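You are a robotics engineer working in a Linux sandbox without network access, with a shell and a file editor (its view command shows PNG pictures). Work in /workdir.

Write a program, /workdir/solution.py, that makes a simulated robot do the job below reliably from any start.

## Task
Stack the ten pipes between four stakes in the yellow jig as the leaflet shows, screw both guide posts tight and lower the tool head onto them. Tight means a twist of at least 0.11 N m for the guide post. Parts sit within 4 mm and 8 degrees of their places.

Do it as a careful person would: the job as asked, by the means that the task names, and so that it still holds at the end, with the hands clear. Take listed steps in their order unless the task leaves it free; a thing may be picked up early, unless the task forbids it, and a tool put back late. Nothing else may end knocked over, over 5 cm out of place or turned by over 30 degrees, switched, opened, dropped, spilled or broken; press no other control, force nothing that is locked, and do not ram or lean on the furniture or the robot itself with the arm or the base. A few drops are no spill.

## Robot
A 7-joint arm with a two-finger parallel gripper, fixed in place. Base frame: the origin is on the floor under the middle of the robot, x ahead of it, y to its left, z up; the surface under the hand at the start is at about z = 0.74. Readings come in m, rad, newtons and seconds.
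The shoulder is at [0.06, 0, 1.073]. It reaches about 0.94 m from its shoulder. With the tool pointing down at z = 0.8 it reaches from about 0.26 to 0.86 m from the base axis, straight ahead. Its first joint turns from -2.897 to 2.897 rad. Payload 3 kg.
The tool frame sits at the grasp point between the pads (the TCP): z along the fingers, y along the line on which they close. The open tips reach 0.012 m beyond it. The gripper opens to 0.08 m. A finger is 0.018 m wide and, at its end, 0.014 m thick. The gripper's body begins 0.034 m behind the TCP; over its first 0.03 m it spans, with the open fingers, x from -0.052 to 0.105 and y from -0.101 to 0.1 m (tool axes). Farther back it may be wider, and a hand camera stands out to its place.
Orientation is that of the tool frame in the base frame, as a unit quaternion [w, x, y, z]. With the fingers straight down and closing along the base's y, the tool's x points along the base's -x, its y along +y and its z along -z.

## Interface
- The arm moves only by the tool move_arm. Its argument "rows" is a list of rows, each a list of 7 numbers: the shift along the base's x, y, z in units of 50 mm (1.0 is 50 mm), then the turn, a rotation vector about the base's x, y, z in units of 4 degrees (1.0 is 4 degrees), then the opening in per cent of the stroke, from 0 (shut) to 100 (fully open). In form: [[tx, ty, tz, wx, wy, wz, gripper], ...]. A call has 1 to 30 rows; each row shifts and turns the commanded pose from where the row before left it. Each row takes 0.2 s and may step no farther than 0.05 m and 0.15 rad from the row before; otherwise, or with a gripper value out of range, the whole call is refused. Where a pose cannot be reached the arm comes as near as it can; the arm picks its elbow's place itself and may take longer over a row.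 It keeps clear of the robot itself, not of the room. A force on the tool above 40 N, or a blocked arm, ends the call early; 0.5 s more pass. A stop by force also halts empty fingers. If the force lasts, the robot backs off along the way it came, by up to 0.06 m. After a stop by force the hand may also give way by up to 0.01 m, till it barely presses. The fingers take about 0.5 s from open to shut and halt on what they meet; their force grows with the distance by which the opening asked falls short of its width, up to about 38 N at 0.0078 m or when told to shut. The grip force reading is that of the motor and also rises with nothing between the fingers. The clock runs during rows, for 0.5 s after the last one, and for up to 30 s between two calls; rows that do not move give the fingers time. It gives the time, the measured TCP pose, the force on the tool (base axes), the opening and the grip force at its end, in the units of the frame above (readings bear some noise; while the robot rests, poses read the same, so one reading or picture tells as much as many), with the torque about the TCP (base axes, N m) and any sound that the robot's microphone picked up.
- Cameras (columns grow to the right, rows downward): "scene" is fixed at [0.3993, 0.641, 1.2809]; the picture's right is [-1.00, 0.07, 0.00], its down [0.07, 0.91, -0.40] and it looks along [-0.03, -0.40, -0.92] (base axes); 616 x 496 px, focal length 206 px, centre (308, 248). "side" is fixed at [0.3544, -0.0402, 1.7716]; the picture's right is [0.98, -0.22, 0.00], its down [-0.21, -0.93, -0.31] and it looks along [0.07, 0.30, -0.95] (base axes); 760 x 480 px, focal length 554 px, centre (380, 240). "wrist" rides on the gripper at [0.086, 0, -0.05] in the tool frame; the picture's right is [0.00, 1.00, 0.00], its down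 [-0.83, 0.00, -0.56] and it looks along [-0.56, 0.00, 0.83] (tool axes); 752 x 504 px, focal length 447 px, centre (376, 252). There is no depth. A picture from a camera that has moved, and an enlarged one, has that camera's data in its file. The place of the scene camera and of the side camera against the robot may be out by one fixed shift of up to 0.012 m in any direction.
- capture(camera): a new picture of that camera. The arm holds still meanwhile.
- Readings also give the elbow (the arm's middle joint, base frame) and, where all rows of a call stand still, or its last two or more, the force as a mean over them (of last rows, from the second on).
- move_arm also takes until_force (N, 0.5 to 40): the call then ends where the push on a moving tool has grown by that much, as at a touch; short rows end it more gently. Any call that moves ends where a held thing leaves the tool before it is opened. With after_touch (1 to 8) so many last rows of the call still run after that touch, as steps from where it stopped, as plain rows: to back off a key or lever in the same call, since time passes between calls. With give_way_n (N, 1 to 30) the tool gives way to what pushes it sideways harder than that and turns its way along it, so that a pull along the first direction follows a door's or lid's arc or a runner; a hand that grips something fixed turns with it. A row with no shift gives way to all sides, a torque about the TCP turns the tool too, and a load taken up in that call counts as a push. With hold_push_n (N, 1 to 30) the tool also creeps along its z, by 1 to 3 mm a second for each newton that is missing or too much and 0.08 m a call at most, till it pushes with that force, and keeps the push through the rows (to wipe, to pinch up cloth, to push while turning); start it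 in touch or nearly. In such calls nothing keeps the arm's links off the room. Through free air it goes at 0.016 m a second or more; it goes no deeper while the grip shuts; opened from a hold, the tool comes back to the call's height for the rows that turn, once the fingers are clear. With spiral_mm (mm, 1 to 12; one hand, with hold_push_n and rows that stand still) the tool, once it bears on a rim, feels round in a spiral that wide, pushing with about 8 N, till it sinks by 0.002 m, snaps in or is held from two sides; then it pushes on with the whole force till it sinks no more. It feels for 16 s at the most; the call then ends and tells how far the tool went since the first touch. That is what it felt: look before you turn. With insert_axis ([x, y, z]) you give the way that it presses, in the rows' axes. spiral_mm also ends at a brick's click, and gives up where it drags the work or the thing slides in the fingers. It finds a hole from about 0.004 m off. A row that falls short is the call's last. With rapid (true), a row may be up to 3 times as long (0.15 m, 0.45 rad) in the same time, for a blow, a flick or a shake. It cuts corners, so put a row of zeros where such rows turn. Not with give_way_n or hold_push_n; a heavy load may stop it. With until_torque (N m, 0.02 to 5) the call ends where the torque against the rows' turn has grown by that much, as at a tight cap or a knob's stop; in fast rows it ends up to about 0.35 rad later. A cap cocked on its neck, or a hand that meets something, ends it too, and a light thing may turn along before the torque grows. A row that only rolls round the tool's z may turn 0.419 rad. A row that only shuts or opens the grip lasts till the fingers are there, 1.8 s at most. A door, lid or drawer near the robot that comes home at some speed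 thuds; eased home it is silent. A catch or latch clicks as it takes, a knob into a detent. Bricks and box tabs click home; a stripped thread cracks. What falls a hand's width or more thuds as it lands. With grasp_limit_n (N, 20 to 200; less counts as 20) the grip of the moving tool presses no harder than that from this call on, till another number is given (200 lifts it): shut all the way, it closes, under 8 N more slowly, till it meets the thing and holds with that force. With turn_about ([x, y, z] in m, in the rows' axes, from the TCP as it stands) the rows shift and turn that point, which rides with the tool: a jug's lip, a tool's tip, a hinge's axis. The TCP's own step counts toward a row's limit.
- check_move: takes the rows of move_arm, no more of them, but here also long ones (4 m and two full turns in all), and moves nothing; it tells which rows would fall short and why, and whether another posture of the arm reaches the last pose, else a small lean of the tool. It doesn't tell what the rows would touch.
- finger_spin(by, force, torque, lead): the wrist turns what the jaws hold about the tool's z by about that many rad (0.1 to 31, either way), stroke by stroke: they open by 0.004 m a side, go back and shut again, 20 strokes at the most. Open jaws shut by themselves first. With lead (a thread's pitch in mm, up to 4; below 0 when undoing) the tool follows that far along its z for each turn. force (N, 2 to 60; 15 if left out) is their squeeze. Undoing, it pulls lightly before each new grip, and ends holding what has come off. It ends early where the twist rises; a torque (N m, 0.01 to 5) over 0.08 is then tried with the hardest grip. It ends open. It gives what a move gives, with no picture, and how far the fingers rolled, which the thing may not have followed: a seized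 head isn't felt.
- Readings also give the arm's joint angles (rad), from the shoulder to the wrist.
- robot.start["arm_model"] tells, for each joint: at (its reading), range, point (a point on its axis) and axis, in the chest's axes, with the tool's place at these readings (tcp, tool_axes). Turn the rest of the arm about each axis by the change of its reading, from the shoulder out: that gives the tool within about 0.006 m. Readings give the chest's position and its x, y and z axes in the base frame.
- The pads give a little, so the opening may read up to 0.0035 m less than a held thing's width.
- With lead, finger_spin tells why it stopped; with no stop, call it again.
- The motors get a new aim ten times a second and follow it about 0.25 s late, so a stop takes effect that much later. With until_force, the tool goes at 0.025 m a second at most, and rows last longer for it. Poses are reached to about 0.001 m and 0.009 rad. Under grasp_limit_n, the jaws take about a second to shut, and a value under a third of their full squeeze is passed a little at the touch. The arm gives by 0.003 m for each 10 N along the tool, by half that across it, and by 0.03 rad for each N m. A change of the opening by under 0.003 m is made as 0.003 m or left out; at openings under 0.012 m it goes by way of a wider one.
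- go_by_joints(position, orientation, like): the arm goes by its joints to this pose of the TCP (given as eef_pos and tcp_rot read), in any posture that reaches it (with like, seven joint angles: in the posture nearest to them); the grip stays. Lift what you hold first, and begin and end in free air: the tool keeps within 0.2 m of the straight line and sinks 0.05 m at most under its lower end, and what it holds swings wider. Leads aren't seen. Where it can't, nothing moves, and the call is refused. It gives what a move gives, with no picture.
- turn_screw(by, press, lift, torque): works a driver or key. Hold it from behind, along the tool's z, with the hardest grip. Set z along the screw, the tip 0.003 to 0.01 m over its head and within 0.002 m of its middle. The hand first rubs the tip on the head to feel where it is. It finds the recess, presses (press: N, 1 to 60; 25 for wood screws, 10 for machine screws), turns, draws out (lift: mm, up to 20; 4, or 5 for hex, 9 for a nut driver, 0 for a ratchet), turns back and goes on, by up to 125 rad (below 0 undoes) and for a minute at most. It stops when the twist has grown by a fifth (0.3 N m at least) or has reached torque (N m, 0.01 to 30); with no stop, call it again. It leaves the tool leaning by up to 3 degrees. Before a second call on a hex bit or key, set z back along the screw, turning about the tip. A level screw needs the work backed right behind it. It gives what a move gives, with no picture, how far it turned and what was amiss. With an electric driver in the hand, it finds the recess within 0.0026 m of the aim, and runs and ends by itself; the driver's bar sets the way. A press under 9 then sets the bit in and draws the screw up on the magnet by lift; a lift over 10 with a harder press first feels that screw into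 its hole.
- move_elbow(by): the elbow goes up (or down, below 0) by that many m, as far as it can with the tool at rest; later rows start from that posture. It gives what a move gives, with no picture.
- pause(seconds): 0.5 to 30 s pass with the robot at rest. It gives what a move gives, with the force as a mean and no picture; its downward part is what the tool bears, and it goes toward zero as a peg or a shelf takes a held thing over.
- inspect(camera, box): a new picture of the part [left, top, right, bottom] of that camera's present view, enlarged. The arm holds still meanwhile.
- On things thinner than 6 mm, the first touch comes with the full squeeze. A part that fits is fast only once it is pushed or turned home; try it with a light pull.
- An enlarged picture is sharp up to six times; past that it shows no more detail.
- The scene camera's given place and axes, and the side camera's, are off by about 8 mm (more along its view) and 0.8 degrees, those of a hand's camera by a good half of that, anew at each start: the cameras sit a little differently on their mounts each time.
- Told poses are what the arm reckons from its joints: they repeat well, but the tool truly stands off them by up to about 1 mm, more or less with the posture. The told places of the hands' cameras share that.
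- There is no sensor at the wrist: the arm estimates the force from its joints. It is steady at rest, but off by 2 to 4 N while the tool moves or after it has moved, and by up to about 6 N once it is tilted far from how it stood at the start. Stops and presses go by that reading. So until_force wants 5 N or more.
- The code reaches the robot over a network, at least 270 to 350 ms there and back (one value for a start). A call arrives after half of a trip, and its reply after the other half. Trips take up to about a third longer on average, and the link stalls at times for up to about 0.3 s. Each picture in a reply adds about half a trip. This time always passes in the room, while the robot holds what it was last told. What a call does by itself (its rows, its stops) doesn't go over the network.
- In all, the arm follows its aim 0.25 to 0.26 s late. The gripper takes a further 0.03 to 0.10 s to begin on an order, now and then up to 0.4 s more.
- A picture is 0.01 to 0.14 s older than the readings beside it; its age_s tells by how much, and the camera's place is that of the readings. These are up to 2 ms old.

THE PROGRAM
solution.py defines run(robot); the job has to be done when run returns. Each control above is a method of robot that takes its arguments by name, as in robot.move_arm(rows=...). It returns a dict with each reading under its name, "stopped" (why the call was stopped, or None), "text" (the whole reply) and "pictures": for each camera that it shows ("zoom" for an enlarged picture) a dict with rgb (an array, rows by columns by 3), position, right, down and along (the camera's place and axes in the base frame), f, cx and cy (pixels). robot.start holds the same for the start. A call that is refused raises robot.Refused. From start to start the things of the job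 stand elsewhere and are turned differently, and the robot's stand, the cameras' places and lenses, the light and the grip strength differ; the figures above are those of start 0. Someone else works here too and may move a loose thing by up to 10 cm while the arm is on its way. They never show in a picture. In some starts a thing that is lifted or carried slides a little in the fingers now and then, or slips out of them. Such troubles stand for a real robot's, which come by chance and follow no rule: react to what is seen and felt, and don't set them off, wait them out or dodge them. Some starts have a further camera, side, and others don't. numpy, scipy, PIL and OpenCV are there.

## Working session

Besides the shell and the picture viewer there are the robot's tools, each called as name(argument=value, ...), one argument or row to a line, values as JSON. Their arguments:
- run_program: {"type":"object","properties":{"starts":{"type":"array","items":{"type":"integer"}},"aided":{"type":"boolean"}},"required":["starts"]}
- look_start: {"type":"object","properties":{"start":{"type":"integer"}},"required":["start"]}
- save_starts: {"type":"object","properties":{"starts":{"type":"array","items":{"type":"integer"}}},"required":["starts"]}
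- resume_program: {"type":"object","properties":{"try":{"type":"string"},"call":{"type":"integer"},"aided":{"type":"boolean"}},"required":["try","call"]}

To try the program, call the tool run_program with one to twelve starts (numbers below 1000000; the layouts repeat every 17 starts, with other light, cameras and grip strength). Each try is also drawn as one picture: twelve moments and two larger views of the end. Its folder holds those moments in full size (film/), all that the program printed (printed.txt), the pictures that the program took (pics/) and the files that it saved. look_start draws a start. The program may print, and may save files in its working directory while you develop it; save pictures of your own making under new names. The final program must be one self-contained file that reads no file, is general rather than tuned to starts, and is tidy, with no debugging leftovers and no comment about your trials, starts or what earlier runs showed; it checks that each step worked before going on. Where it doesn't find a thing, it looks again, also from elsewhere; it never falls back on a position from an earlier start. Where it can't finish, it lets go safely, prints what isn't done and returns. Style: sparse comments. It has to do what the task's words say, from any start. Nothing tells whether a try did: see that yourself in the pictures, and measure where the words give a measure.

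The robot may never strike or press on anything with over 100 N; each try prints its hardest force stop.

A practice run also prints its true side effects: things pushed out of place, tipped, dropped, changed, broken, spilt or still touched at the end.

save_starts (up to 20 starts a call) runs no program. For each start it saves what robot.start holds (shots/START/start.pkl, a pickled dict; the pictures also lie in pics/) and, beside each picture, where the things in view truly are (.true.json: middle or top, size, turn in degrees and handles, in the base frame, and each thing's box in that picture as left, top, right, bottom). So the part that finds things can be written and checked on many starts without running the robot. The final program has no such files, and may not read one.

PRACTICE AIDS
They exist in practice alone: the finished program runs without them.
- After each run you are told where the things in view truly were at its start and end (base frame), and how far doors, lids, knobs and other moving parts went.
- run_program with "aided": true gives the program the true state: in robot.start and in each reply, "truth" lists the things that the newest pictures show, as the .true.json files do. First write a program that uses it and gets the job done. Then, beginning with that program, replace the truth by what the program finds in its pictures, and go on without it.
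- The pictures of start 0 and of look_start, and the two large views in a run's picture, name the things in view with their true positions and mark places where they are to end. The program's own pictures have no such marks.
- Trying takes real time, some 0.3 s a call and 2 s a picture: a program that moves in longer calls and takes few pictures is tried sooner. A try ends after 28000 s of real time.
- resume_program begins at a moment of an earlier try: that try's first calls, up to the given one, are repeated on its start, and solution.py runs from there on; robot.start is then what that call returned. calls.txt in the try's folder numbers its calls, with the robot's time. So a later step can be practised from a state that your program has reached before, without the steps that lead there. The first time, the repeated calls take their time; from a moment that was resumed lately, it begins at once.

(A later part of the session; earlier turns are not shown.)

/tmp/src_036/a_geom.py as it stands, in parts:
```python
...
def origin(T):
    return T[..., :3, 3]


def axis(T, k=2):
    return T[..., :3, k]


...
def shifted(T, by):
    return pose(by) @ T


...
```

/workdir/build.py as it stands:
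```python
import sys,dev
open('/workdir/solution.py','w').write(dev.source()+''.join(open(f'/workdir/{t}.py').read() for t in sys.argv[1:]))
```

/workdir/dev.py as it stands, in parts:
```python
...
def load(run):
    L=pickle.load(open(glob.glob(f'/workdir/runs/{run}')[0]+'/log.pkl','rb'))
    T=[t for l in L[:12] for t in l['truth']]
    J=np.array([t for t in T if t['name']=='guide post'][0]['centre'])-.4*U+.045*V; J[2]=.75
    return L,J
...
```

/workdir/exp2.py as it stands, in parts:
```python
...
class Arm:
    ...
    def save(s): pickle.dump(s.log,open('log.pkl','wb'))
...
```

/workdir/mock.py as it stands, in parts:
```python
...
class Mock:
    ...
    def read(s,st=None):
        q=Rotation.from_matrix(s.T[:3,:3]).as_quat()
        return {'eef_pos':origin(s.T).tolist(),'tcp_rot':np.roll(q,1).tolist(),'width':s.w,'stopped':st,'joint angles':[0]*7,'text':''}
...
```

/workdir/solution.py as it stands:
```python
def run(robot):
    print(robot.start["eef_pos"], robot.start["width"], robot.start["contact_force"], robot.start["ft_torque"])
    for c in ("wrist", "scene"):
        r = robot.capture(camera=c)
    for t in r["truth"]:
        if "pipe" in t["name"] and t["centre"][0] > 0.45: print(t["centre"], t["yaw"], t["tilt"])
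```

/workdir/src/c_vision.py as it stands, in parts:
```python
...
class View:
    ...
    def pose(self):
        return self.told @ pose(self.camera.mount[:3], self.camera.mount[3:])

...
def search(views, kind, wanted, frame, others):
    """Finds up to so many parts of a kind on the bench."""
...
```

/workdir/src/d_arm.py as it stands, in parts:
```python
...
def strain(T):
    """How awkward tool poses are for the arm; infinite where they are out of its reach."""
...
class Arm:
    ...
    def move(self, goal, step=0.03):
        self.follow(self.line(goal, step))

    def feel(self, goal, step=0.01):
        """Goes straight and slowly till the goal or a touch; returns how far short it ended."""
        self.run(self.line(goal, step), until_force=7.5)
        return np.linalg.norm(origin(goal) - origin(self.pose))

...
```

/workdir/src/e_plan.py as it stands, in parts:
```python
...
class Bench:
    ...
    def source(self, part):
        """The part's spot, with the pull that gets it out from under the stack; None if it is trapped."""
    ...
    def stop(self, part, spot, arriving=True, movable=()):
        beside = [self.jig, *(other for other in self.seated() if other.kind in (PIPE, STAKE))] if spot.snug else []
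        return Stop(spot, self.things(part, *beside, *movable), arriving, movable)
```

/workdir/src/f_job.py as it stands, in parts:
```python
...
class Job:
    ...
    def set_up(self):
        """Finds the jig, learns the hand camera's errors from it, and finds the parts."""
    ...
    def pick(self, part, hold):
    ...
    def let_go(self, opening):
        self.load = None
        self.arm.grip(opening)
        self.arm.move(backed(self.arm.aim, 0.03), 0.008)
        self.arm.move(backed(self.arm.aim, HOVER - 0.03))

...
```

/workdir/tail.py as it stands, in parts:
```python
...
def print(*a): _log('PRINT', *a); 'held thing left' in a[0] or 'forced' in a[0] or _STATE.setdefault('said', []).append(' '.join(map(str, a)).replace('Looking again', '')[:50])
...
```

resume_program(
  try="045_start17002",
  call=207,
  aided=true,
)

```text
start 17002: the program ran to its end; ended at 494 s after 2 calls; force stops 0; side effects: cut pipe is still touched; picture: runs/046_start17002/film.png
truly, at the start (base frame, m): short pipe middle [0.133, 0.485, 0.771], turned 45.0 degrees; short pipe middle [0.504, 0.114, 0.771], turned 45.0 degrees; short pipe middle [0.176, 0.532, 0.771], turned 45.0 degrees; short pipe middle [0.545, 0.163, 0.771], turned 45.0 degrees; short pipe middle [0.218, 0.581, 0.771], turned 45.0 degrees; short pipe middle [0.591, 0.208, 0.771], turned 45.0 degrees; short pipe middle [0.266, 0.624, 0.771], turned 45.0 degrees; short pipe middle [0.634, 0.256, 0.771], turned 45.0 degrees; short pipe middle [0.309, 0.671, 0.771], turned 45.0 degrees; short pipe middle [0.686, 0.294, 0.771], turned 45.0 degrees; blue stake middle [0.065, 0.617, 0.783], turned -45.0 degrees; blue stake middle [0.104, 0.656, 0.783], turned -45.0 degrees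; blue stake middle [0.143, 0.695, 0.783], turned -45.0 degrees; blue stake middle [0.182, 0.734, 0.783], turned -45.0 degrees; red tool head middle [0.276, 0.296, 0.783], turned -50.0 degrees; guide post middle [0.658, 0.078, 0.854], turned -45.0 degrees
truly, at the end (base frame, m): short pipe middle [0.449, 0.353, 0.79], turned -45.0 degrees; short pipe middle [0.42, 0.379, 0.79], turned -45.0 degrees; short pipe middle [0.393, 0.406, 0.79], turned -45.0 degrees; short pipe middle [0.551, 0.082, 0.931], turned 130.0 degrees; short pipe middle [0.218, 0.581, 0.771], turned 45.0 degrees; short pipe middle [0.593, 0.206, 0.771], turned 45.0 degrees; short pipe middle [0.266, 0.624, 0.771], turned 45.0 degrees; short pipe middle [0.634, 0.256, 0.771], turned 45.0 degrees; short pipe middle [0.309, 0.671, 0.771], turned 45.0 degrees; short pipe middle [0.686, 0.294, 0.771], turned 45.0 degrees; blue stake middle [0.497, 0.365, 0.789], turned -44.0 degrees; blue stake middle [0.38, 0.483, 0.789], turned -27.0 degrees; blue stake middle [0.434, 0.302, 0.789], turned -41.0 degrees; blue stake middle [0.316, 0.419, 0.789], turned -61.0 degrees; red tool head middle [0.276, 0.296, 0.783], turned -50.0 degrees; guide post middle [0.658, 0.078, 0.854], turned -45.0 degrees
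[0.5674, 0.088, 0.9962] 0.0326 [0.9, 2.5, -3.7] [-0.19, -0.03, 0.11]
[0.551, 0.082, 0.931] 130.0 87
[0.593, 0.206, 0.771] 45.0 1
[0.634, 0.256, 0.771] 45.0 0
[0.686, 0.294, 0.771] 45.0 0
```

```bash
cd /workdir && ls runs/046_start17002/pics | tail; python - <<'E'
from PIL import Image
import glob
fs=sorted(glob.glob('/workdir/runs/046_start17002/pics/*.png'))[-2:]
ims=[Image.open(f) for f in fs]
W=sum(i.width for i in ims);H=max(i.height for i in ims)
o=Image.new('RGB',(W,H));x=0
for i in ims:o.paste(i,(x,0));x+=i.width
o.save('/workdir/v/a.png')
E
```

```text
245_wrist.json
245_wrist.png
246_scene.json
246_scene.png
```

View /workdir/v/a.png

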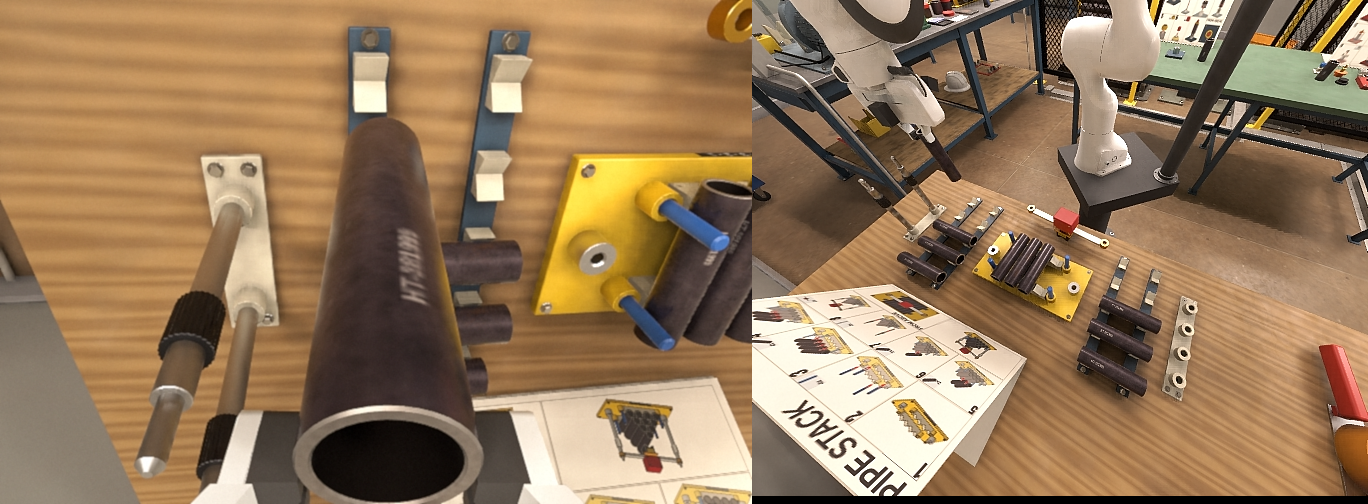

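```bash
cd /workdir && cat > exp_swing.py <<'E'

def run(robot):
    job = Job(robot); job.set_up(); arm, bench = job.arm, job.bench
    pipes = sorted([p for p in bench.parts if p.kind is PIPE], key=lambda p: origin(p.pose) @ axis(bench.frame, 1))
    left = [p for p in pipes if (origin(p.pose) - origin(bench.frame)) @ axis(bench.frame, 0) < 0]
    for part, along in zip(left, (0.016, 0.024, 0.03, 0.036)):
        g = Grasp(pose((-0.0045, 0, along)) @ DOWN @ pose(turn=-np.pi / 2 * Y), 0.0337, 0.0457, 0, True)
        src = bench.source(part); stop = bench.stop(part, src, False)
        tools = (src.pose @ src.twins) @ g.pose; t = strain(tools).argmin()
        hold = Hold(g, src, src.pose @ src.twins[t], src, src.pose @ src.twins[t])
        job.pick(part, hold)
        out = [along, arm.reading['gripper_force']]
        def tilt():
            r = robot.capture(camera='wrist'); p = np.array(arm.reading['eef_pos'])
            t = min((t for t in r['truth'] if 'pipe' in t['name']), key=lambda t: np.linalg.norm(t['centre'] - p))
            return np.round((t['centre'] - p) * 1000).tolist()
        base = arm.aim
        out.append(tilt())
        arm.move(shifted(base, 0.14 * Z)); out.append(tilt())
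        arm.move(shifted(base, 0.14 * Z + 0.1 * X)); arm.move(shifted(base, 0.14 * Z)); robot.pause(seconds=5); out.append(tilt())
        print(out)
        arm.feel(shifted(base, -0.015 * Z)); job.let_go(0.046)
E
python build.py exp_swing
```

```text
(no output)
```

run_program(
  starts=[17002],
  aided=true,
)

```text
start 17002: the program ran to its end; ended at 252 s after 92 calls; force stops 0; side effects: none; picture: runs/047_start17002/film.png
truly, at the start (base frame, m): short pipe middle [0.133, 0.485, 0.771], turned 45.0 degrees; short pipe middle [0.504, 0.114, 0.771], turned 45.0 degrees; short pipe middle [0.176, 0.532, 0.771], turned 45.0 degrees; short pipe middle [0.545, 0.163, 0.771], turned 45.0 degrees; short pipe middle [0.218, 0.581, 0.771], turned 45.0 degrees; short pipe middle [0.591, 0.208, 0.771], turned 45.0 degrees; short pipe middle [0.266, 0.624, 0.771], turned 45.0 degrees; short pipe middle [0.634, 0.256, 0.771], turned 45.0 degrees; short pipe middle [0.309, 0.671, 0.771], turned 45.0 degrees; short pipe middle [0.686, 0.294, 0.771], turned 45.0 degrees; blue stake middle [0.065, 0.617, 0.783], turned -45.0 degrees; blue stake middle [0.104, 0.656, 0.783], turned -45.0 degrees; blue stake middle [0.143, 0.695, 0.783], turned -45.0 degrees; blue stake middle [0.182, 0.734, 0.783], turned -45.0 degrees; red tool head middle [0.276, 0.296, 0.783], turned -50.0 degrees; guide post middle [0.658, 0.078, 0.854], turned -45.0 degrees
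truly, at the end (base frame, m): short pipe middle [0.133, 0.485, 0.772], turned 45.0 degrees; short pipe middle [0.504, 0.114, 0.771], turned 45.0 degrees; short pipe middle [0.177, 0.532, 0.771], turned 45.0 degrees; short pipe middle [0.545, 0.163, 0.771], turned 45.0 degrees; short pipe middle [0.218, 0.581, 0.771], turned 45.0 degrees; short pipe middle [0.591, 0.208, 0.771], turned 45.0 degrees; short pipe middle [0.266, 0.623, 0.771], turned 45.0 degrees; short pipe middle [0.634, 0.256, 0.771], turned 45.0 degrees; short pipe middle [0.309, 0.671, 0.771], turned 45.0 degrees; short pipe middle [0.686, 0.294, 0.771], turned 45.0 degrees; blue stake middle [0.065, 0.617, 0.783], turned -45.0 degrees; blue stake middle [0.104, 0.656, 0.783], turned -45.0 degrees; blue stake middle [0.143, 0.695, 0.783], turned -45.0 degrees; blue stake middle [0.182, 0.734, 0.783], turned -45.0 degrees; red tool head middle [0.276, 0.296, 0.783], turned -50.0 degrees; guide post middle [0.658, 0.078, 0.854], turned -45.0 degrees
[0.016, 21.7, [14.0, -15.0, -2.0], [15.0, -15.0, -2.0], [15.0, -15.0, -2.0]]
[0.024, 22.3, [19.0, -19.0, -3.0], [18.0, -19.0, -3.0], [20.0, -19.0, -3.0]]
[0.03, 22.1, [21.0, -22.0, -4.0], [21.0, -22.0, -3.0], [21.0, -22.0, -4.0]]
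[0.036, 21.6, [25.0, -25.0, -5.0], [25.0, -25.0, -5.0], [25.0, -25.0, -5.0]]
```

```bash
cd /workdir && cat show.py | head -40; timeout 100 python show.py 2 045_start17002:40,41,42,46; python - <<'E'
import pickle,numpy as np
P=pickle.load(open('/workdir/runs/045_start17002/pics.pkl','rb'))
for k in (40,41,42,46):
    print(k,P[k]['t'],[(t['centre'],t['yaw'],t['tilt']) for t in P[k]['truth'] if 'pipe' in t['name'] and abs(t['centre'][0]-.5)<.04 and abs(t['centre'][1]-.23)<.05])
E
```

```text
"""show.py run pic[,pic..] [cols] : wrist pictures with the fitted outlines"""
import dev,sys,pickle,glob,cv2,numpy as np
exec(dev.source('abc'))
K={k.name:k.shape for k in KINDS}; K['jig']=JIG
def view_of(p):
    c=Camera(); c.mount,c.light=p['mount'],p['light']
    return View({**p['pic'],'rgb':cv2.imdecode(p['pic']['rgb'],1)},c,380)
if __name__=='__main__':
    ims=[]
    for a in sys.argv[2:]:
        run,pics=a.split(':'); P=pickle.load(open(glob.glob('/workdir/runs/*'+run)[-1]+'/pics.pkl','rb'))
        for i in map(int,pics.split(',')):
            p=P[i]; im=dev.draw(view_of(p),[Thing(K[n],new) for n,old,new in p.get('fits',[])],k=1)
            cv2.putText(im,f'{run}:{i}',(5,20),0,.6,(0,255,255),2); ims.append(im)
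    dev.sheet(ims,int(sys.argv[1]))
40 438.9 [([0.495, 0.227, 0.757], 142.0, 171)]
41 444.4 [([0.495, 0.227, 0.757], 142.0, 171)]
42 449.7 [([0.495, 0.227, 0.757], 142.0, 171)]
46 479.7 [([0.495, 0.227, 0.757], 142.0, 171)]
```

View /workdir/v/a.png

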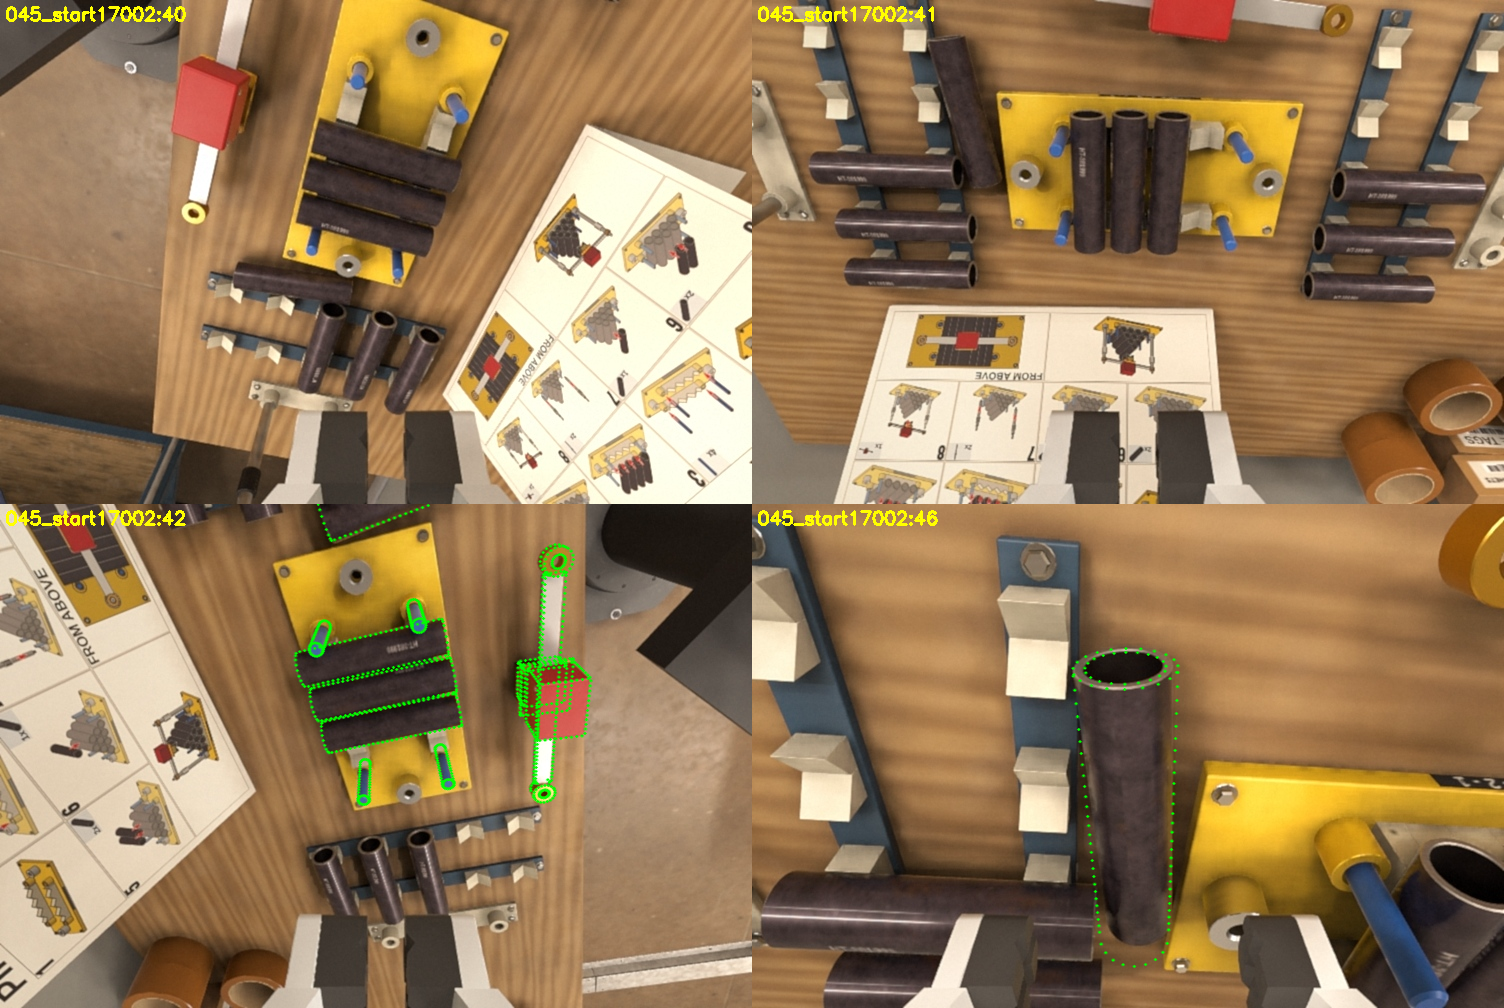

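```bash
cd /workdir && cat > t_conf.py <<'E'
import glob,re,numpy as np,collections
n=collections.Counter(); 
for f in sorted(glob.glob('runs/0[34]*/log.txt')):
    if int(f[5:8])<33: continue
    L=open(f).read().split('\n'); dropped=False
    for i,l in enumerate(L):
        if 'DROP' in l or 'left the tool' in l: dropped=True
        if 'PLAN' in l and '->' in l:
            for m in L[i+1:i+4]:
                r=re.search(r'align (pipe|stake|tool head|guide post) 1 pic (\d+) (\S+).*err \[(.*)\]',m)
                if r:
                    e=np.array(r[4].split(),float); k=r[1]
                    if np.linalg.norm(e)>30: break
                    n[k,dropped]+=1
                    if abs(e[2])>3 or np.hypot(*e[:2])>4:
                        nxt=[x for x in L[i+2:i+12] if 'PRINT' in x][:1]
                        print(f[5:-8],k,r[2],r[3],e,l.split('t ')[1][4:22] if 0 else re.search(r'\[.*?\]',l)[0], nxt[0][28:70] if nxt else '')
                    break
print(n)
E
timeout 100 python t_conf.py | cut -c1-170 | tail -60
```

```text
036_start10018 stake 41 0.35 [ -3.1   3.7 -13.6] [-408.   92.   53.] 
045_start17002 pipe 46 0.36 [ 0.2 -1.7  9.1] [183. -93.  32.] stopped in row 14: the force on the tool p
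Counter({('pipe', True): 212, ('pipe', False): 181, ('stake', True): 126, ('stake', False): 122, ('tool head', True): 17, ('guide post', True): 12, ('guide post', False):
```

```bash
cd /workdir && grep -nE "PRINT|DROP|search pipe [1-9]|PLAN|NUDGE|PUSH|force on|SQUARE" runs/045_start17001/log.txt | grep -v TOUCH | cut -c1-190 | sed -n 6,90p; cat t_lost.py | head -50
```

```text
51: 210.9 PLAN pipe 1 0 t 0.1 [-255. -129.   35.] tilt 7 yaw 70 span 0.429 -> [58. -4. 55.] tilt 0 yaw 11 span 0.547 g [-4.5  0.  -4. ]
62: 239.7 PLAN pipe 1 0 t 0.0 [ 269. -128.   35.] tilt 7 yaw 124 span 0.500 -> [ 7. -4. 62.] tilt 0 yaw 7 span 0.539 g [-4.5  0.  -4. ]
73: 271.1 PLAN pipe 1 0 t 0.1 [-258.  -65.   35.] tilt 7 yaw 71 span 0.490 -> [-31.  -4.  62.] tilt 0 yaw 3 span 0.535 g [-4.5  0.  -4. ]
84: 302.5 PLAN pipe 1 0 t 0.1 [264. -64.  35.] tilt 7 yaw 121 span 0.549 -> [-60.  -4.  63.] tilt 27 yaw 1 span 0.543 g [-4.5  0.  -4. ]
89: 325.2 DROP pipe 0.70 [-42.  -3. 140.] tilt 25 yaw 8 span 0.536
91: 328.2 PRINT Looking again: forced.
116: 361.3 PLAN pipe 1 0 t 0.1 [-262.   -1.   34.] tilt 7 yaw 73 span 0.551 -> [-60.  -4.  63.] tilt 27 yaw 1 span 0.543 g [-4.5  0.  -4. ]
127: 394.0 PLAN pipe 1 0 t 0.1 [265.   0.  35.] tilt 7 yaw 118 span 0.605 -> [39. -4. 82.] tilt 0 yaw 10 span 0.541 g [-4.5  0.  -4. ]
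138: 427.1 SQUARE 3.4
139: 427.1 PUSH [ 39. -89.  97.] tilt 0 yaw 11 span 0.456 [-0.   9.9  0. ]
147: 441.5 PLAN pipe 1 0 t 0.1 [-259.   63.   34.] tilt 7 yaw 75 span 0.610 -> [-51.  -4.  87.] tilt 0 yaw 1 span 0.532 g [-4.5  0.  -4. ]
158: 473.7 PLAN pipe 1 0 t 0.1 [261.  65.  34.] tilt 7 yaw 116 span 0.660 -> [ 19.  -4. 110.] tilt 0 yaw 8 span 0.536 g [-4.5  0.  -4. ]
163: 494.4 DROP pipe 0.56 [ 84.  25. 142.] tilt 2 yaw 39 span 0.571
165: 497.4 PRINT Looking again: forced.
188: 524.1 search pipe 1 of 1 views 3 pic 53 t 0.4 [0.48] [131. 119.  15.] [-0.7, 0.71, 0.02]
195: 537.5 PLAN pipe 1 0 t 0.2 none
196: 537.5 PLAN pipe 1 20 t 1.4 none
197: 537.5 PLAN pipe 1 5020 t 1.4 none
198: 537.5 PUSH [ 61. 172.  36.] tilt 20 yaw 144 span 0.666 [ 17.6 -17.7  -0. ]
208: 580.0 search pipe 1 of 1 views 3 pic 59 t 0.3 [0.46] [146. 104.  16.] [-0.69, 0.72, 0.01]
209: 580.0 PLAN pipe 1 0 t 0.2 none
210: 580.0 PLAN pipe 1 20 t 1.6 none
211: 580.0 PLAN pipe 1 5020 t 1.6 none
212: 580.0 PUSH [199.  37.  35.] tilt 20 yaw 66 span 0.572 [-17.4  18.    0. ]
223: 621.9 search pipe 1 of 1 views 3 pic 62 t 0.3 [0.52] [134. 119.  14.] [-0.68, 0.74, 0.02]
224: 621.9 PLAN pipe 1 0 t 0.2 none
225: 621.9 PLAN pipe 1 20 t 1.4 none
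226: 621.9 PLAN pipe 1 5020 t 1.4 none
227: 621.9 PLAN pipe 1 0 t 0.0 [-262.  127.   35.] tilt 7 yaw 75 span 0.670 -> [ 19.  -4. 110.] tilt 0 yaw 8 span 0.536 g [-4.5  0.  -4. ]
238: 669.5 PLAN pipe 1 0 t 0.2 none
239: 669.5 PLAN pipe 1 22 t 1.3 none
240: 669.5 PLAN pipe 1 4022 t 1.3 none
241: 669.5 PLAN pipe 1 0 t 0.1 [271. 127.  34.] tilt 15 yaw 114 span 0.697 -> [-31.  -4. 115.] tilt 0 yaw 3 span 0.531 g [-4.5  0.  -4. ]
246: 698.4 DROP pipe 0.55 [ 56.  53. 162.] tilt 5 yaw 40 span 0.583
248: 701.4 PRINT Looking again: forced.
269: 725.7 search pipe 2 of 2 views 3 pic 70 t 0.7 [0.47, 0.41] [148. 132.  14.] [-0.68, 0.74, 0.02] [110. 116.  21.] [-0.76, 0.65, -0.08]
274: 735.6 PLAN pipe 1 0 t 0.3 none
275: 735.6 PLAN pipe 1 20 t 2.0 none
276: 735.6 PLAN pipe 1 4020 t 2.1 none
277: 735.6 PLAN pipe 1 0 t 0.1 none
278: 735.6 PLAN pipe 1 18 t 1.0 none
279: 735.6 PLAN pipe 1 4018 t 1.0 none
280: 735.6 PLAN pipe 18 0 t 1.5 none
281: 735.6 PLAN pipe 16 0 t 0.8 none
289: 778.6 search pipe 2 of 2 views 6 pic 78 t 0.9 [0.49, 0.48] [148. 131.  16.] [0.67, -0.74, -0.02] [109. 116.  21.] [-0.75, 0.65, -0.08]
290: 778.6 PLAN pipe 1 0 t 0.3 none
291: 778.6 PLAN pipe 1 20 t 2.2 none
292: 778.6 PLAN pipe 1 4020 t 2.2 none
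293: 778.6 PLAN pipe 1 0 t 0.2 none
294: 778.6 PLAN pipe 1 18 t 1.2 none
295: 778.6 PLAN pipe 1 4018 t 1.3 none
296: 778.6 PLAN pipe 18 0 t 1.6 none
297: 778.6 PLAN pipe 16 0 t 1.0 none
305: 820.9 search pipe 2 of 2 views 6 pic 84 t 0.9 [0.51, 0.49] [148. 132.  16.] [0.67, -0.74, -0.02] [109. 116.  21.] [0.75, -0.65, 0.08]
306: 820.9 PLAN pipe 1 0 t 0.3 none
307: 820.9 PLAN pipe 1 20 t 2.1 none
308: 820.9 PLAN pipe 1 4020 t 2.1 none
309: 820.9 PLAN pipe 1 0 t 0.2 none
310: 820.9 PLAN pipe 1 18 t 1.2 none
311: 820.9 PLAN pipe 1 4018 t 1.3 [164. 114.  20.] tilt 7 yaw 59 span 0.711 -> [-31. -24. 115.] tilt 0 yaw 3 span 0.511 g [ -4.5   0.  -24. ]
312: 820.9 PLAN pipe 1 0 t 0.3 none
313: 820.9 PLAN pipe 20 0 t 1.2 none
314: 820.9 PLAN pipe 18 0 t 1.5 none
315: 820.9 PLAN pipe 16 0 t 1.0 none
316: 820.9 PRINT Stopping: no pipe can be brought to its place.
317: 848.0 PRINT Not done: place pipe (2), place tool head (1), place guide post (2), tighten guide post (2)
from dev import *
exec(source('abc'))
cal=pickle.load(open('cal.pkl','rb'))
ims=[]
for r in cal:
    if r[:3]!='008': continue
    L,J=load(r); cam=Camera(); cam.mount=cal[r][0]
    v=View(L[2]['pic'],cam,380); cam.light=(np.median(v.rgb[v.tints[...,YELLOW]>200],0)/PAINT).astype('f4')
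    jig=Thing(JIG,cal[r][1]); F=jig.pose@pose(-PLATE*Z)
    idx=[i for i,l in enumerate(L) if l['tag']=='lost']
    for i in idx[::3]:
        tag=L[i-1]['tag']; k=STAKE if 'stake' in tag else POST if 'post' in tag else HEAD
        views=[View(l['pic'],cam,380) for l in L[i:i+3]]
        t0=time.time(); f=search(views,k,min(k.count,2),F,(.55,.3),[jig])
        tr=[np.array(t['centre']) for l in L[i:i+3] for t in l['truth'] if k.name in t['name']]
        print(r[-3:],k.name,'%.1f'%(time.time()-t0),[('%.2f'%agreement(views,k.shape,p.pose[None],0)[0],(min((placed(p.pose,(k.shape.low+k.shape.high)/2)-tr),key=np.linalg.norm)*1000).round(1),axis(p.pose).round(2)) for p in f])
        ims.append(draw(views[1],f,1,(100,0,650,380)))
sheet(ims,3)
```

```bash
cd /workdir && ls -d runs/*/ | wc -l; ls runs/*/log.txt | wc -l; for f in runs/*/log.txt; do awk -v f=$f '/PLAN/{p=$3" "$4} /left the tool/ && !/PRINT/{print f, p, $1}' $f; done | sed 's/runs.//; s/.log.txt//' | head -60; echo; grep -l "PRINT Done" runs/*/log.txt | wc -l
```

```text
217
194
008_start202  go
008_start202  go
008_start206  go
008_start209  go
010_start303 stake 1 158.8
017_start323 stake 1 140.1
017_start325 guide post 508.4
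018_start9001 stake 1 418.6
018_start9003 stake 1 280.6
018_start9008 stake 1 632.0
022_start319 guide post 533.6
023_start333 stake 1 170.4
024_start10001 stake 1 299.0
025_start10006 stake 1 817.0
025_start10010 stake 1 301.6
025_start10010 stake 1 590.0
027_start6011 guide post 604.6
029_start402 tool head 857.4
029_start411 stake 1 126.7
029_start412 guide post 699.2
031_start5002 guide post 704.4
031_start5007 stake 1 137.0
035_start5007 guide post 947.1
036_start10013 stake 1 970.5
036_start10015 stake 1 630.3
038_start10019 stake 1 479.5
041_start510 stake 1 162.4
045_start3011 guide post 983.0

116
```

```bash
cd /workdir && cat t_case2.py; cat t_all.py; cat mock.py | head -120
```

```text
"""t_case2.py layout kind seated u v z dx dy dz : why can't this part be had?"""
import sys
from mock import *
kind={'stake':STAKE,'post':POST,'pipe':PIPE}[sys.argv[2]]; n,k=int(sys.argv[1]),int(sys.argv[3]); u,v,z,dx,dy,dz=map(float,sys.argv[4:10])
job=make(n); job.quiet=True; b=job.bench
for s in b.seats[:k]:
    if kind is STAKE and s is b.seats[3]: continue
    p=sorted([p for p in b.parts if p.kind is s.kind and p not in b.seated()],key=lambda p:origin(p.pose)@axis(b.frame,1))[0]; p.pose=s.rest; b.match()
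job.tight={s for s in b.seats if s.kind is POST and s.part}
part=sorted([p for p in b.loose() if p.kind is kind],key=lambda p:origin(p.pose)@axis(b.frame,1))[0]
part.pose=b.frame@pose((u/1e3,v/1e3,z/1e3),swing(Z,np.array([dx,dy,dz]))); b.laid_out.remove(part)
src=b.source(part); print('source',src and src.pull)
if src:
    st=b.stop(part,src,False); nm=lambda t:t.kind.name if t.kind else [k for k,v in globals().items() if v is t.shape][0]
    for g,gr in enumerate(st.grasps):
        st.settle(g)
        if np.isfinite(st.costs[g].min()): print('ok',g,gr.width,(origin(gr.pose)*1e3).round(),desc(st.best(g)[1]),'%.1f'%st.costs[g].min())
    st=b.stop(part,src,False); rows=[]
    near=[t for t in st.things if np.linalg.norm(origin(t.pose)-origin(part.pose))<.5]
    for g,gr in enumerate(st.grasps):
        pts,room=hand_points(gr.opening)
        for t in np.flatnonzero(np.isfinite(st.costs[g]))[:60]: rows.append((gaps(placed(st.tools[g,t],pts),near,room,.005).min(),g,t))
    for d,g,t in sorted(rows,reverse=True)[:6]:
        gr=st.grasps[g]; pts,room=hand_points(gr.opening); tool=st.tools[g,t]; P=placed(st.spot.around(tool),pts)
        w=min(near,key=lambda o:(o.distance(P,.01)-room).min()); e=w.distance(P,.01)-room
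        print('    %.1f'%(d*1e3),gr.width,(origin(gr.pose)*1e3).round(),desc(tool),nm(w),'%.1f'%(e.min()*1e3),(pts[e.min(0).argmin()]*1e3).round(),'cost %.1f'%st.crowding(gr,tool))
job.quiet=False; t=time.time()
for _ in range(8):
    if part in b.seated() or not (job.fill([s for s in b.seats if s.kind is kind and not s.part][0]) or job.clear_around(part)): break
    b.match()
print(part in b.seated(),time.time()-t)
import show
from show import *
import re,time
exec(dev.source('e').replace('\n','\n'),show.__dict__)
import os; VAR=os.environ.get('VAR','')
_src=dev.source('c')
if 'P' in VAR: _src=_src.replace('ramp(purple, 0.0, 0.08)','ramp(purple, -0.04, 0.04)')
if 'W' in VAR: _src=_src.replace('ramp(warm, -0.1, 0) * ramp(warm, 0.45, 0.3)','ramp(warm, -0.13, -0.03) * ramp(warm, 0.45, 0.3)')
if 'U' in VAR: _src=_src.replace('ramp(-warm, 0.42, 0.72) * ramp(b - r, 0.13, 0.25)','ramp(-warm, 0.38, 0.66) * ramp(b - r, 0.11, 0.22)')
if VAR: exec(_src,show.__dict__); search=show.search; fit_at=show.fit_at
_f=fit_at; S=[]
def fit_at(*a):
    r=_f(*a); S.append(r[0]); return r
show.fit_at=fit_at
runs={}
for d in sorted(glob.glob('runs/0[12]*/pics.pkl')): runs[d[:-9].split('start')[1]]=d[:-9]
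names=list(runs)[int(sys.argv[1])::2] if len(sys.argv)==2 else sys.argv[2:]
for run in names:
    d=runs[run]
    try:
        P=pickle.load(open(d+'/pics.pkl','rb')); o=eval(re.search(r'FRAME (.*)',open(d+'/log.txt').read())[1]); P[10]
    except Exception: continue
    c=Camera(); P[0]["mount"],P[0]["light"]=c.mount,c.light; v0=view_of(P[0]); light=balance(v0,find_jig([v0]))
    if 'B' in VAR: light=P[10]['light']
    for p in P[:11]: p['mount'],p['light']=P[10]['mount'],light
    views=[view_of(p) for p in P[1:11]]
    b=show.Bench(Thing(JIG,pose(np.array(o)+PLATE*Z,-45*DEG*Z))); out=[]; L=find_leaflet(views,b.frame); b.note_leaflet(L)
    for kind in KINDS:
        S.clear(); found=search(views,kind,kind.count,b.frame,b.things()); b.parts+=found; s=sorted(S,reverse=True)+[0]*11
        out.append('%s %d %.2f %.2f %2d'%(kind.name[-4:],len(found),s[kind.count-1],s[kind.count],len(S)))
    print('%5s'%run,' | '.join(out),'' if L is not None else 'NOLEAF',flush=True)
from dev import *
import warnings
exec(source())
class Refused(Exception): pass
class Mock:
    Refused=Refused
    def __init__(s):
        s.T=pose((.293,.4576,1.1))@DOWN; s.w=.08; s.start=s.read(); s.n=0; s.job=None; s.trace=[]
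    def read(s,st=None):
        q=Rotation.from_matrix(s.T[:3,:3]).as_quat()
        return {'eef_pos':origin(s.T).tolist(),'tcp_rot':np.roll(q,1).tolist(),'width':s.w,'stopped':st,'joint angles':[0]*7,'text':''}
    def check_move(s,rows):
        assert len(rows)<=30; return {'text':'every row is in reach'}
    def move_arm(s,rows,**k):
        assert 1<=len(rows)<=30,len(rows)
        for r in rows:
            r=np.array(r); assert np.linalg.norm(r[:3])<=1 and np.linalg.norm(r[3:6])*4*DEG<=.15,r
            s.T=shifted(turned(s.T,r[3:6]*4*DEG),r[:3]*.05); s.w=r[6]*.0008 or s.held; s.n+=1; s.trace.append(s.T)
        return s.read()
    def finger_spin(s,**k): return s.read('the twist at the wrist rose to the torque asked for')
def desc(T):
    q=polar(T); return 'tilt %2.0f yaw %4.0f span %.3f'%(np.hypot(q[3],q[4])/DEG,q[5]/DEG+45,np.linalg.norm(wrist_of(T)[0]))
class MJob(Job):
    quiet=False
    def confirm(s,part,sigma): pass
    def sight_stack(s): pass
    def sight_along(s,seat): s.travel(seat.hand_above(-0.1*Z+0.03*X)); seat.part.pose=seat.rest; s.sighted.add(seat.part)
    def survey(s,*a):
        if getattr(s,'nudged',None): s.bench.parts.append(s.nudged); s.nudged=None
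        s.bench.match()
    def nudge(s,part): s.cur=part; return super().nudge(part)
    def push(s,start,end,force):
        s.arm.robot.held=0; super().push(start,end,force); p=s.nudged=s.cur; d=origin(end)-origin(start); p.pose=shifted(p.pose,d*(1-.004/np.linalg.norm(d))); s.hops.append(('__',0))
        Fi=np.linalg.inv(s.bench.frame)
        if not s.quiet: print('nudge',(placed(Fi,origin(start))*1000).round(),desc(start),(rotated(Fi,d)*1000).round(),'t%.1f'%(time.time()-s.t0))
    def aim_at(s,spot,goal): return goal@np.linalg.inv(s.in_hand)
    def lower(s,spot,goal):
        s.travel(shifted(goal @ np.linalg.inv(s.in_hand), (spot.depth + 0.018) * Z)); s.arm.move(s.aim_at(spot,goal)); return True
    def carry(s,part,hold):
        s.arm.robot.held=hold.grasp.width; Fi=np.linalg.inv(s.bench.frame); n=s.arm.robot.n; t=time.time()-s.t0
        super().carry(part,hold); s.t0=time.time()
        s.hops.append((part.kind.name,hold.spot in s.bench.seats))
        if not s.quiet: print(part.kind.name[:5],(placed(Fi,origin(hold.start))*1000).round(),desc(hold.start@hold.grasp.pose),'->',(placed(Fi,origin(hold.goal))*1000).round(),desc(hold.goal@hold.grasp.pose),'g',(origin(hold.grasp.pose)*1000).round(),'rows',s.arm.robot.n-n,'zmax %.2f'%max(T[2,3] for T in s.arm.robot.trace[n+8:]),'t%.1f'%t)
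LEAF=[(10,201,-1.4),(-25,197,-2),(115,196,1.1),(11,250,-11.4),(27,205,.4),(30,190,-3.8),(38,216,-9),(42,223,9.7),(-55,271,-1.5),(58,237,-4.3),(138,278,5),(-37,193,7.4),(-13,264,5),(8,247,-9.1),(29,217,5.2),(58,222,-8.4),(-43,244,5)]
def make(n):
    import json
    T=[t for c in('scene','side','wrist') for f in glob.glob(f'/workdir/shots/{n}/pics/*{c}.true.json') for t in (lambda d:d['things'] if isinstance(d,dict) else d)(json.load(open(f)))]
    J=np.array([t for t in T if t['name']=='guide post'][0]['centre'])-.4*U+.045*V; J[2]=.75
    r=Mock(); job=MJob(r); b=job.bench=Bench(Thing(JIG,pose(J,-45*DEG*Z))); job.t0=time.time(); job.hops=[]
    for u in(-.2624,.2624):
        for k in range(-2,3): b.parts.append(Thing(PIPE.shape,b.frame@pose((u,k*.064,.0315),np.pi/2*Y),PIPE))
    for v in(-.0825,-.0275,.0275,.0825): b.parts.append(Thing(STAKE.shape,pose(b.point(-.4,v,.0435)),STAKE))
    for v in(-.045,.045): b.parts.append(Thing(POST.shape,pose(b.point(.4,v,.1425)),POST))
    h=[t for t in T if 'head' in t['name']][0]
    b.parts.append(Thing(HEAD.shape,pose([*h['centre'][:2],.805],(h['yaw']+90)*DEG*Z),HEAD))
    u,v,yaw=LEAF[int(n)]; b.note_leaflet(b.frame@pose((u/1e3,v/1e3,0),yaw*DEG*Z)@LEAN)
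    b.note_holders(); job.set_up=lambda:0; return job
if __name__=='__main__':
    for n in sys.argv[1:]:
        job=make(n); print('layout',n,origin(job.bench.frame)); job.quiet=len(sys.argv)>3
        try: job.work()
        except Trouble as e: print('TROUBLE',e)
        print(len(job.hops),job.arm.robot.n*.2)
```

```bash
cd /workdir && cat src/a_geom.py && python build.py && python -m pyflakes solution.py 2>&1 | head; wc solution.py; md5sum solution.py
```

```text
"""Builds the pipe stack in the yellow jig: stakes, pipes 4-3-2-1, guide posts, tool head."""
import re
from collections import Counter, namedtuple
from contextlib import suppress
from functools import lru_cache
from itertools import product

import cv2
import numpy as np
from scipy.sparse.csgraph import dijkstra
from scipy.spatial.transform import Rotation

X, Y, Z = np.eye(3)
DEG = np.pi / 180
TABLE = 0.74
SHOULDER = np.array([0.06, 0, 1.073])


class Trouble(Exception):
    """The job can't be finished."""


class Upset(Exception):
    """A step went wrong; the bench has to be looked over before going on."""


# ---------------------------------------------------------------- geometry

def unit(v):
    return v / np.maximum(np.linalg.norm(v, axis=-1, keepdims=True), 1e-9)


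def dot(a, b):
    return np.einsum("...i,...i", a, b)


def angle(a, b):
    return np.arccos(np.clip(dot(unit(a), unit(b)), -1, 1))


def pose(shift=(0, 0, 0), turn=(0, 0, 0)):
    """4x4 poses from shifts and rotation vectors, one or many."""
    shift, turn = np.broadcast_arrays(np.asarray(shift, float), np.asarray(turn, float))
    T = np.zeros(shift.shape[:-1] + (4, 4))
    T[..., :3, :3] = Rotation.from_rotvec(turn.reshape(-1, 3).copy()).as_matrix().reshape(shift.shape + (3,))
    T[..., :3, 3], T[..., 3, 3] = shift, 1
    return T


def origin(T):
    return T[..., :3, 3]


def axis(T, k=2):
    return T[..., :3, k]


def rotated(T, v):
    return v @ np.swapaxes(T[..., :3, :3], -1, -2)


def placed(T, points):
    return rotated(T, points) + (origin(T)[..., None, :] if T.ndim > 2 else origin(T))


def shifted(T, by):
    return pose(by) @ T


def turned(T, by, about=None):
    about = origin(T) if about is None else about
    return pose(about, by) @ pose(-about) @ T


def swing(a, b):
    """The shortest rotation vector that takes direction a to b."""
    return unit(np.cross(a, b) + 1e-7 * X) * angle(a, b)[..., None]


def turn_between(A, B):
    return Rotation.from_matrix(B[:3, :3] @ A[:3, :3].T).as_rotvec()


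def steps(low, high, step):
    return np.linspace(low, high, int(np.ceil((high - low) / step - 1e-6)) + 1)


def grid(*ranges):
    return np.stack(np.meshgrid(*ranges, indexing="ij"), -1).reshape(-1, len(ranges))


# ---------------------------------------------------------------- shapes

PLAIN, YELLOW, BLUE, STEEL, BLACK, RED, WHITE = range(7)
Solid = namedtuple("Solid", "centre half radius tint bore drawn")


def box(centre, size, tint=PLAIN, drawn=True):
    return Solid(np.array(centre, float), np.array(size) / 2, 0, tint, 0, drawn)


def rod(low, high, width, tint=PLAIN, at=(0, 0), bore=0, drawn=True):
    half = np.array([width, width, high - low]) / 2
    return Solid(np.array([*at, (low + high) / 2]), half, width / 2, tint, bore / 2, drawn)


def edge_samples(solid, spacing):
    """Rows of point, tangent, the two faces' normals, outline radius and tint."""
    def along(half):
        count = max(2, round(2 * half / spacing))
        return (2 * (np.arange(count) + 0.5) / count - 1) * half

    def row(point, tangent, first, second, radius=0):
        return [*(solid.centre + point), *tangent, *first, *second, radius, solid.tint]

    half, rows = solid.half, []
    if solid.radius:
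        rows += [row(z * Z, side * Z, 0 * Z, 0 * Z, solid.radius) for side in (1, -1) for z in along(half[2])]
        for a in np.arange(20) * np.pi / 10:
            out = np.cos(a) * X + np.sin(a) * Y
            for cap in (Z, -Z):
                rows.append(row(solid.radius * out + half * cap, np.cross(Z, out), cap, out))
                if solid.bore:
                    rows.append(row(solid.bore * out + half * cap, np.cross(Z, out), cap, cap))
    else:
        for run, first, second in ((X, Y, Z), (Y, Z, X), (Z, X, Y)):
            for a, b in grid((1, -1), (1, -1)):
                corner = half * (a * first + b * second)
                rows += [row(corner + s * run, run, a * first, b * second) for s in along(half @ run)]
    return rows


class Shape:
    """A rigid thing made of boxes and of rods along its z."""

    def __init__(self, solids, spacing=0.005):
        self.solids = solids
        self.centres = np.array([s.centre for s in solids])
        self.halves = np.array([s.half for s in solids])
        self.radii = np.array([s.radius for s in solids])
        self.low, self.high = (self.centres - self.halves).min(0), (self.centres + self.halves).max(0)
        rows = np.array([r for s in solids if s.drawn for r in edge_samples(s, spacing)]).reshape(-1, 14)
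        lifted = rows[:, :3] + rows[:, 12:13] * Y + 2e-4 * (rows[:, 6:9] + rows[:, 9:12])
        self.edges = rows[self.distance(lifted) > -1e-4]

    def distance(self, points):
        q = abs(points[..., None, :] - self.centres) - self.halves
        a, b, up = q[..., 0] + self.radii, q[..., 1] + self.radii, q[..., 2]
        side = np.hypot(np.maximum(a, 0), np.maximum(b, 0)) + np.minimum(np.maximum(a, b), 0) - self.radii
        return (np.hypot(np.maximum(side, 0), np.maximum(up, 0)) + np.minimum(np.maximum(side, up), 0)).min(-1)

    def surface(self, spacing):
        """Points spread over the faces."""
        points = []
        for s in self.solids:
            block = grid(*(steps(-h, h, spacing) for h in s.half))
            block = block[(abs(block) > s.half - 1e-6).any(1)]
            if s.radius:
                block[:, :2] *= s.radius / np.maximum(np.hypot(block[:, 0], block[:, 1]), s.radius)[:, None]
            points.append(block + s.centre)
        points = np.concatenate(points)
        return points[self.distance(points) > -1e-3]

    def outline(self, T, eye, pick=slice(None)):
        """The edges at pose(s) T as an eye sees them: points, outward normals, weights, which are rims, tints."""
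        rows = self.edges[pick]
        point, tangent, first, second, radius = rows[:, :3], rows[:, 3:6], rows[:, 6:9], rows[:, 9:12], rows[:, 12]
        sight = dot(np.swapaxes(T[..., :3, :3], -1, -2), (eye - origin(T))[..., None, :])[..., None, :] - point
        across = np.cross(tangent, sight)
        gap = np.maximum(np.sqrt(dot(across, across)), 0.02)
        normal = across * (np.where(dot(across, first + second) < 0, -1, 1) / gap)[..., None]
        front, back = dot(sight, first) > 0, dot(sight, second) > 0
        weight = (front | back | (radius > 0)) * gap / np.sqrt(dot(sight, sight))
        point = point + normal * (radius * (1 + (radius / gap) ** 2 / 2))[..., None]
        return placed(T, point), rotated(T, normal), weight, (front ^ back) | (radius > 0), rows[:, 13].astype(int)


class Thing:
    def __init__(self, shape, T, kind=None):
        self.shape, self.pose, self.kind = shape, T, kind

    def reaches_into(self, low, high):
        middle = placed(self.pose, (self.shape.low + self.shape.high) / 2)
        half = abs(self.pose[:3, :3]) @ (self.shape.high - self.shape.low) / 2
        return (middle - half < high).all() and (middle + half > low).all()

    def distance(self, points, cap=0.03):
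        local = placed(np.linalg.inv(self.pose), points)
        near = ((local > self.shape.low - cap) & (local < self.shape.high + cap)).all(-1)
        gap = np.full(near.shape, cap)
        gap[near] = np.minimum(self.shape.distance(local[near]), cap)
        return gap
python3.13: No module named pyflakes
 1628  9979 83080 solution.py
f48237137dc915467d963028a0f96325  solution.py
```

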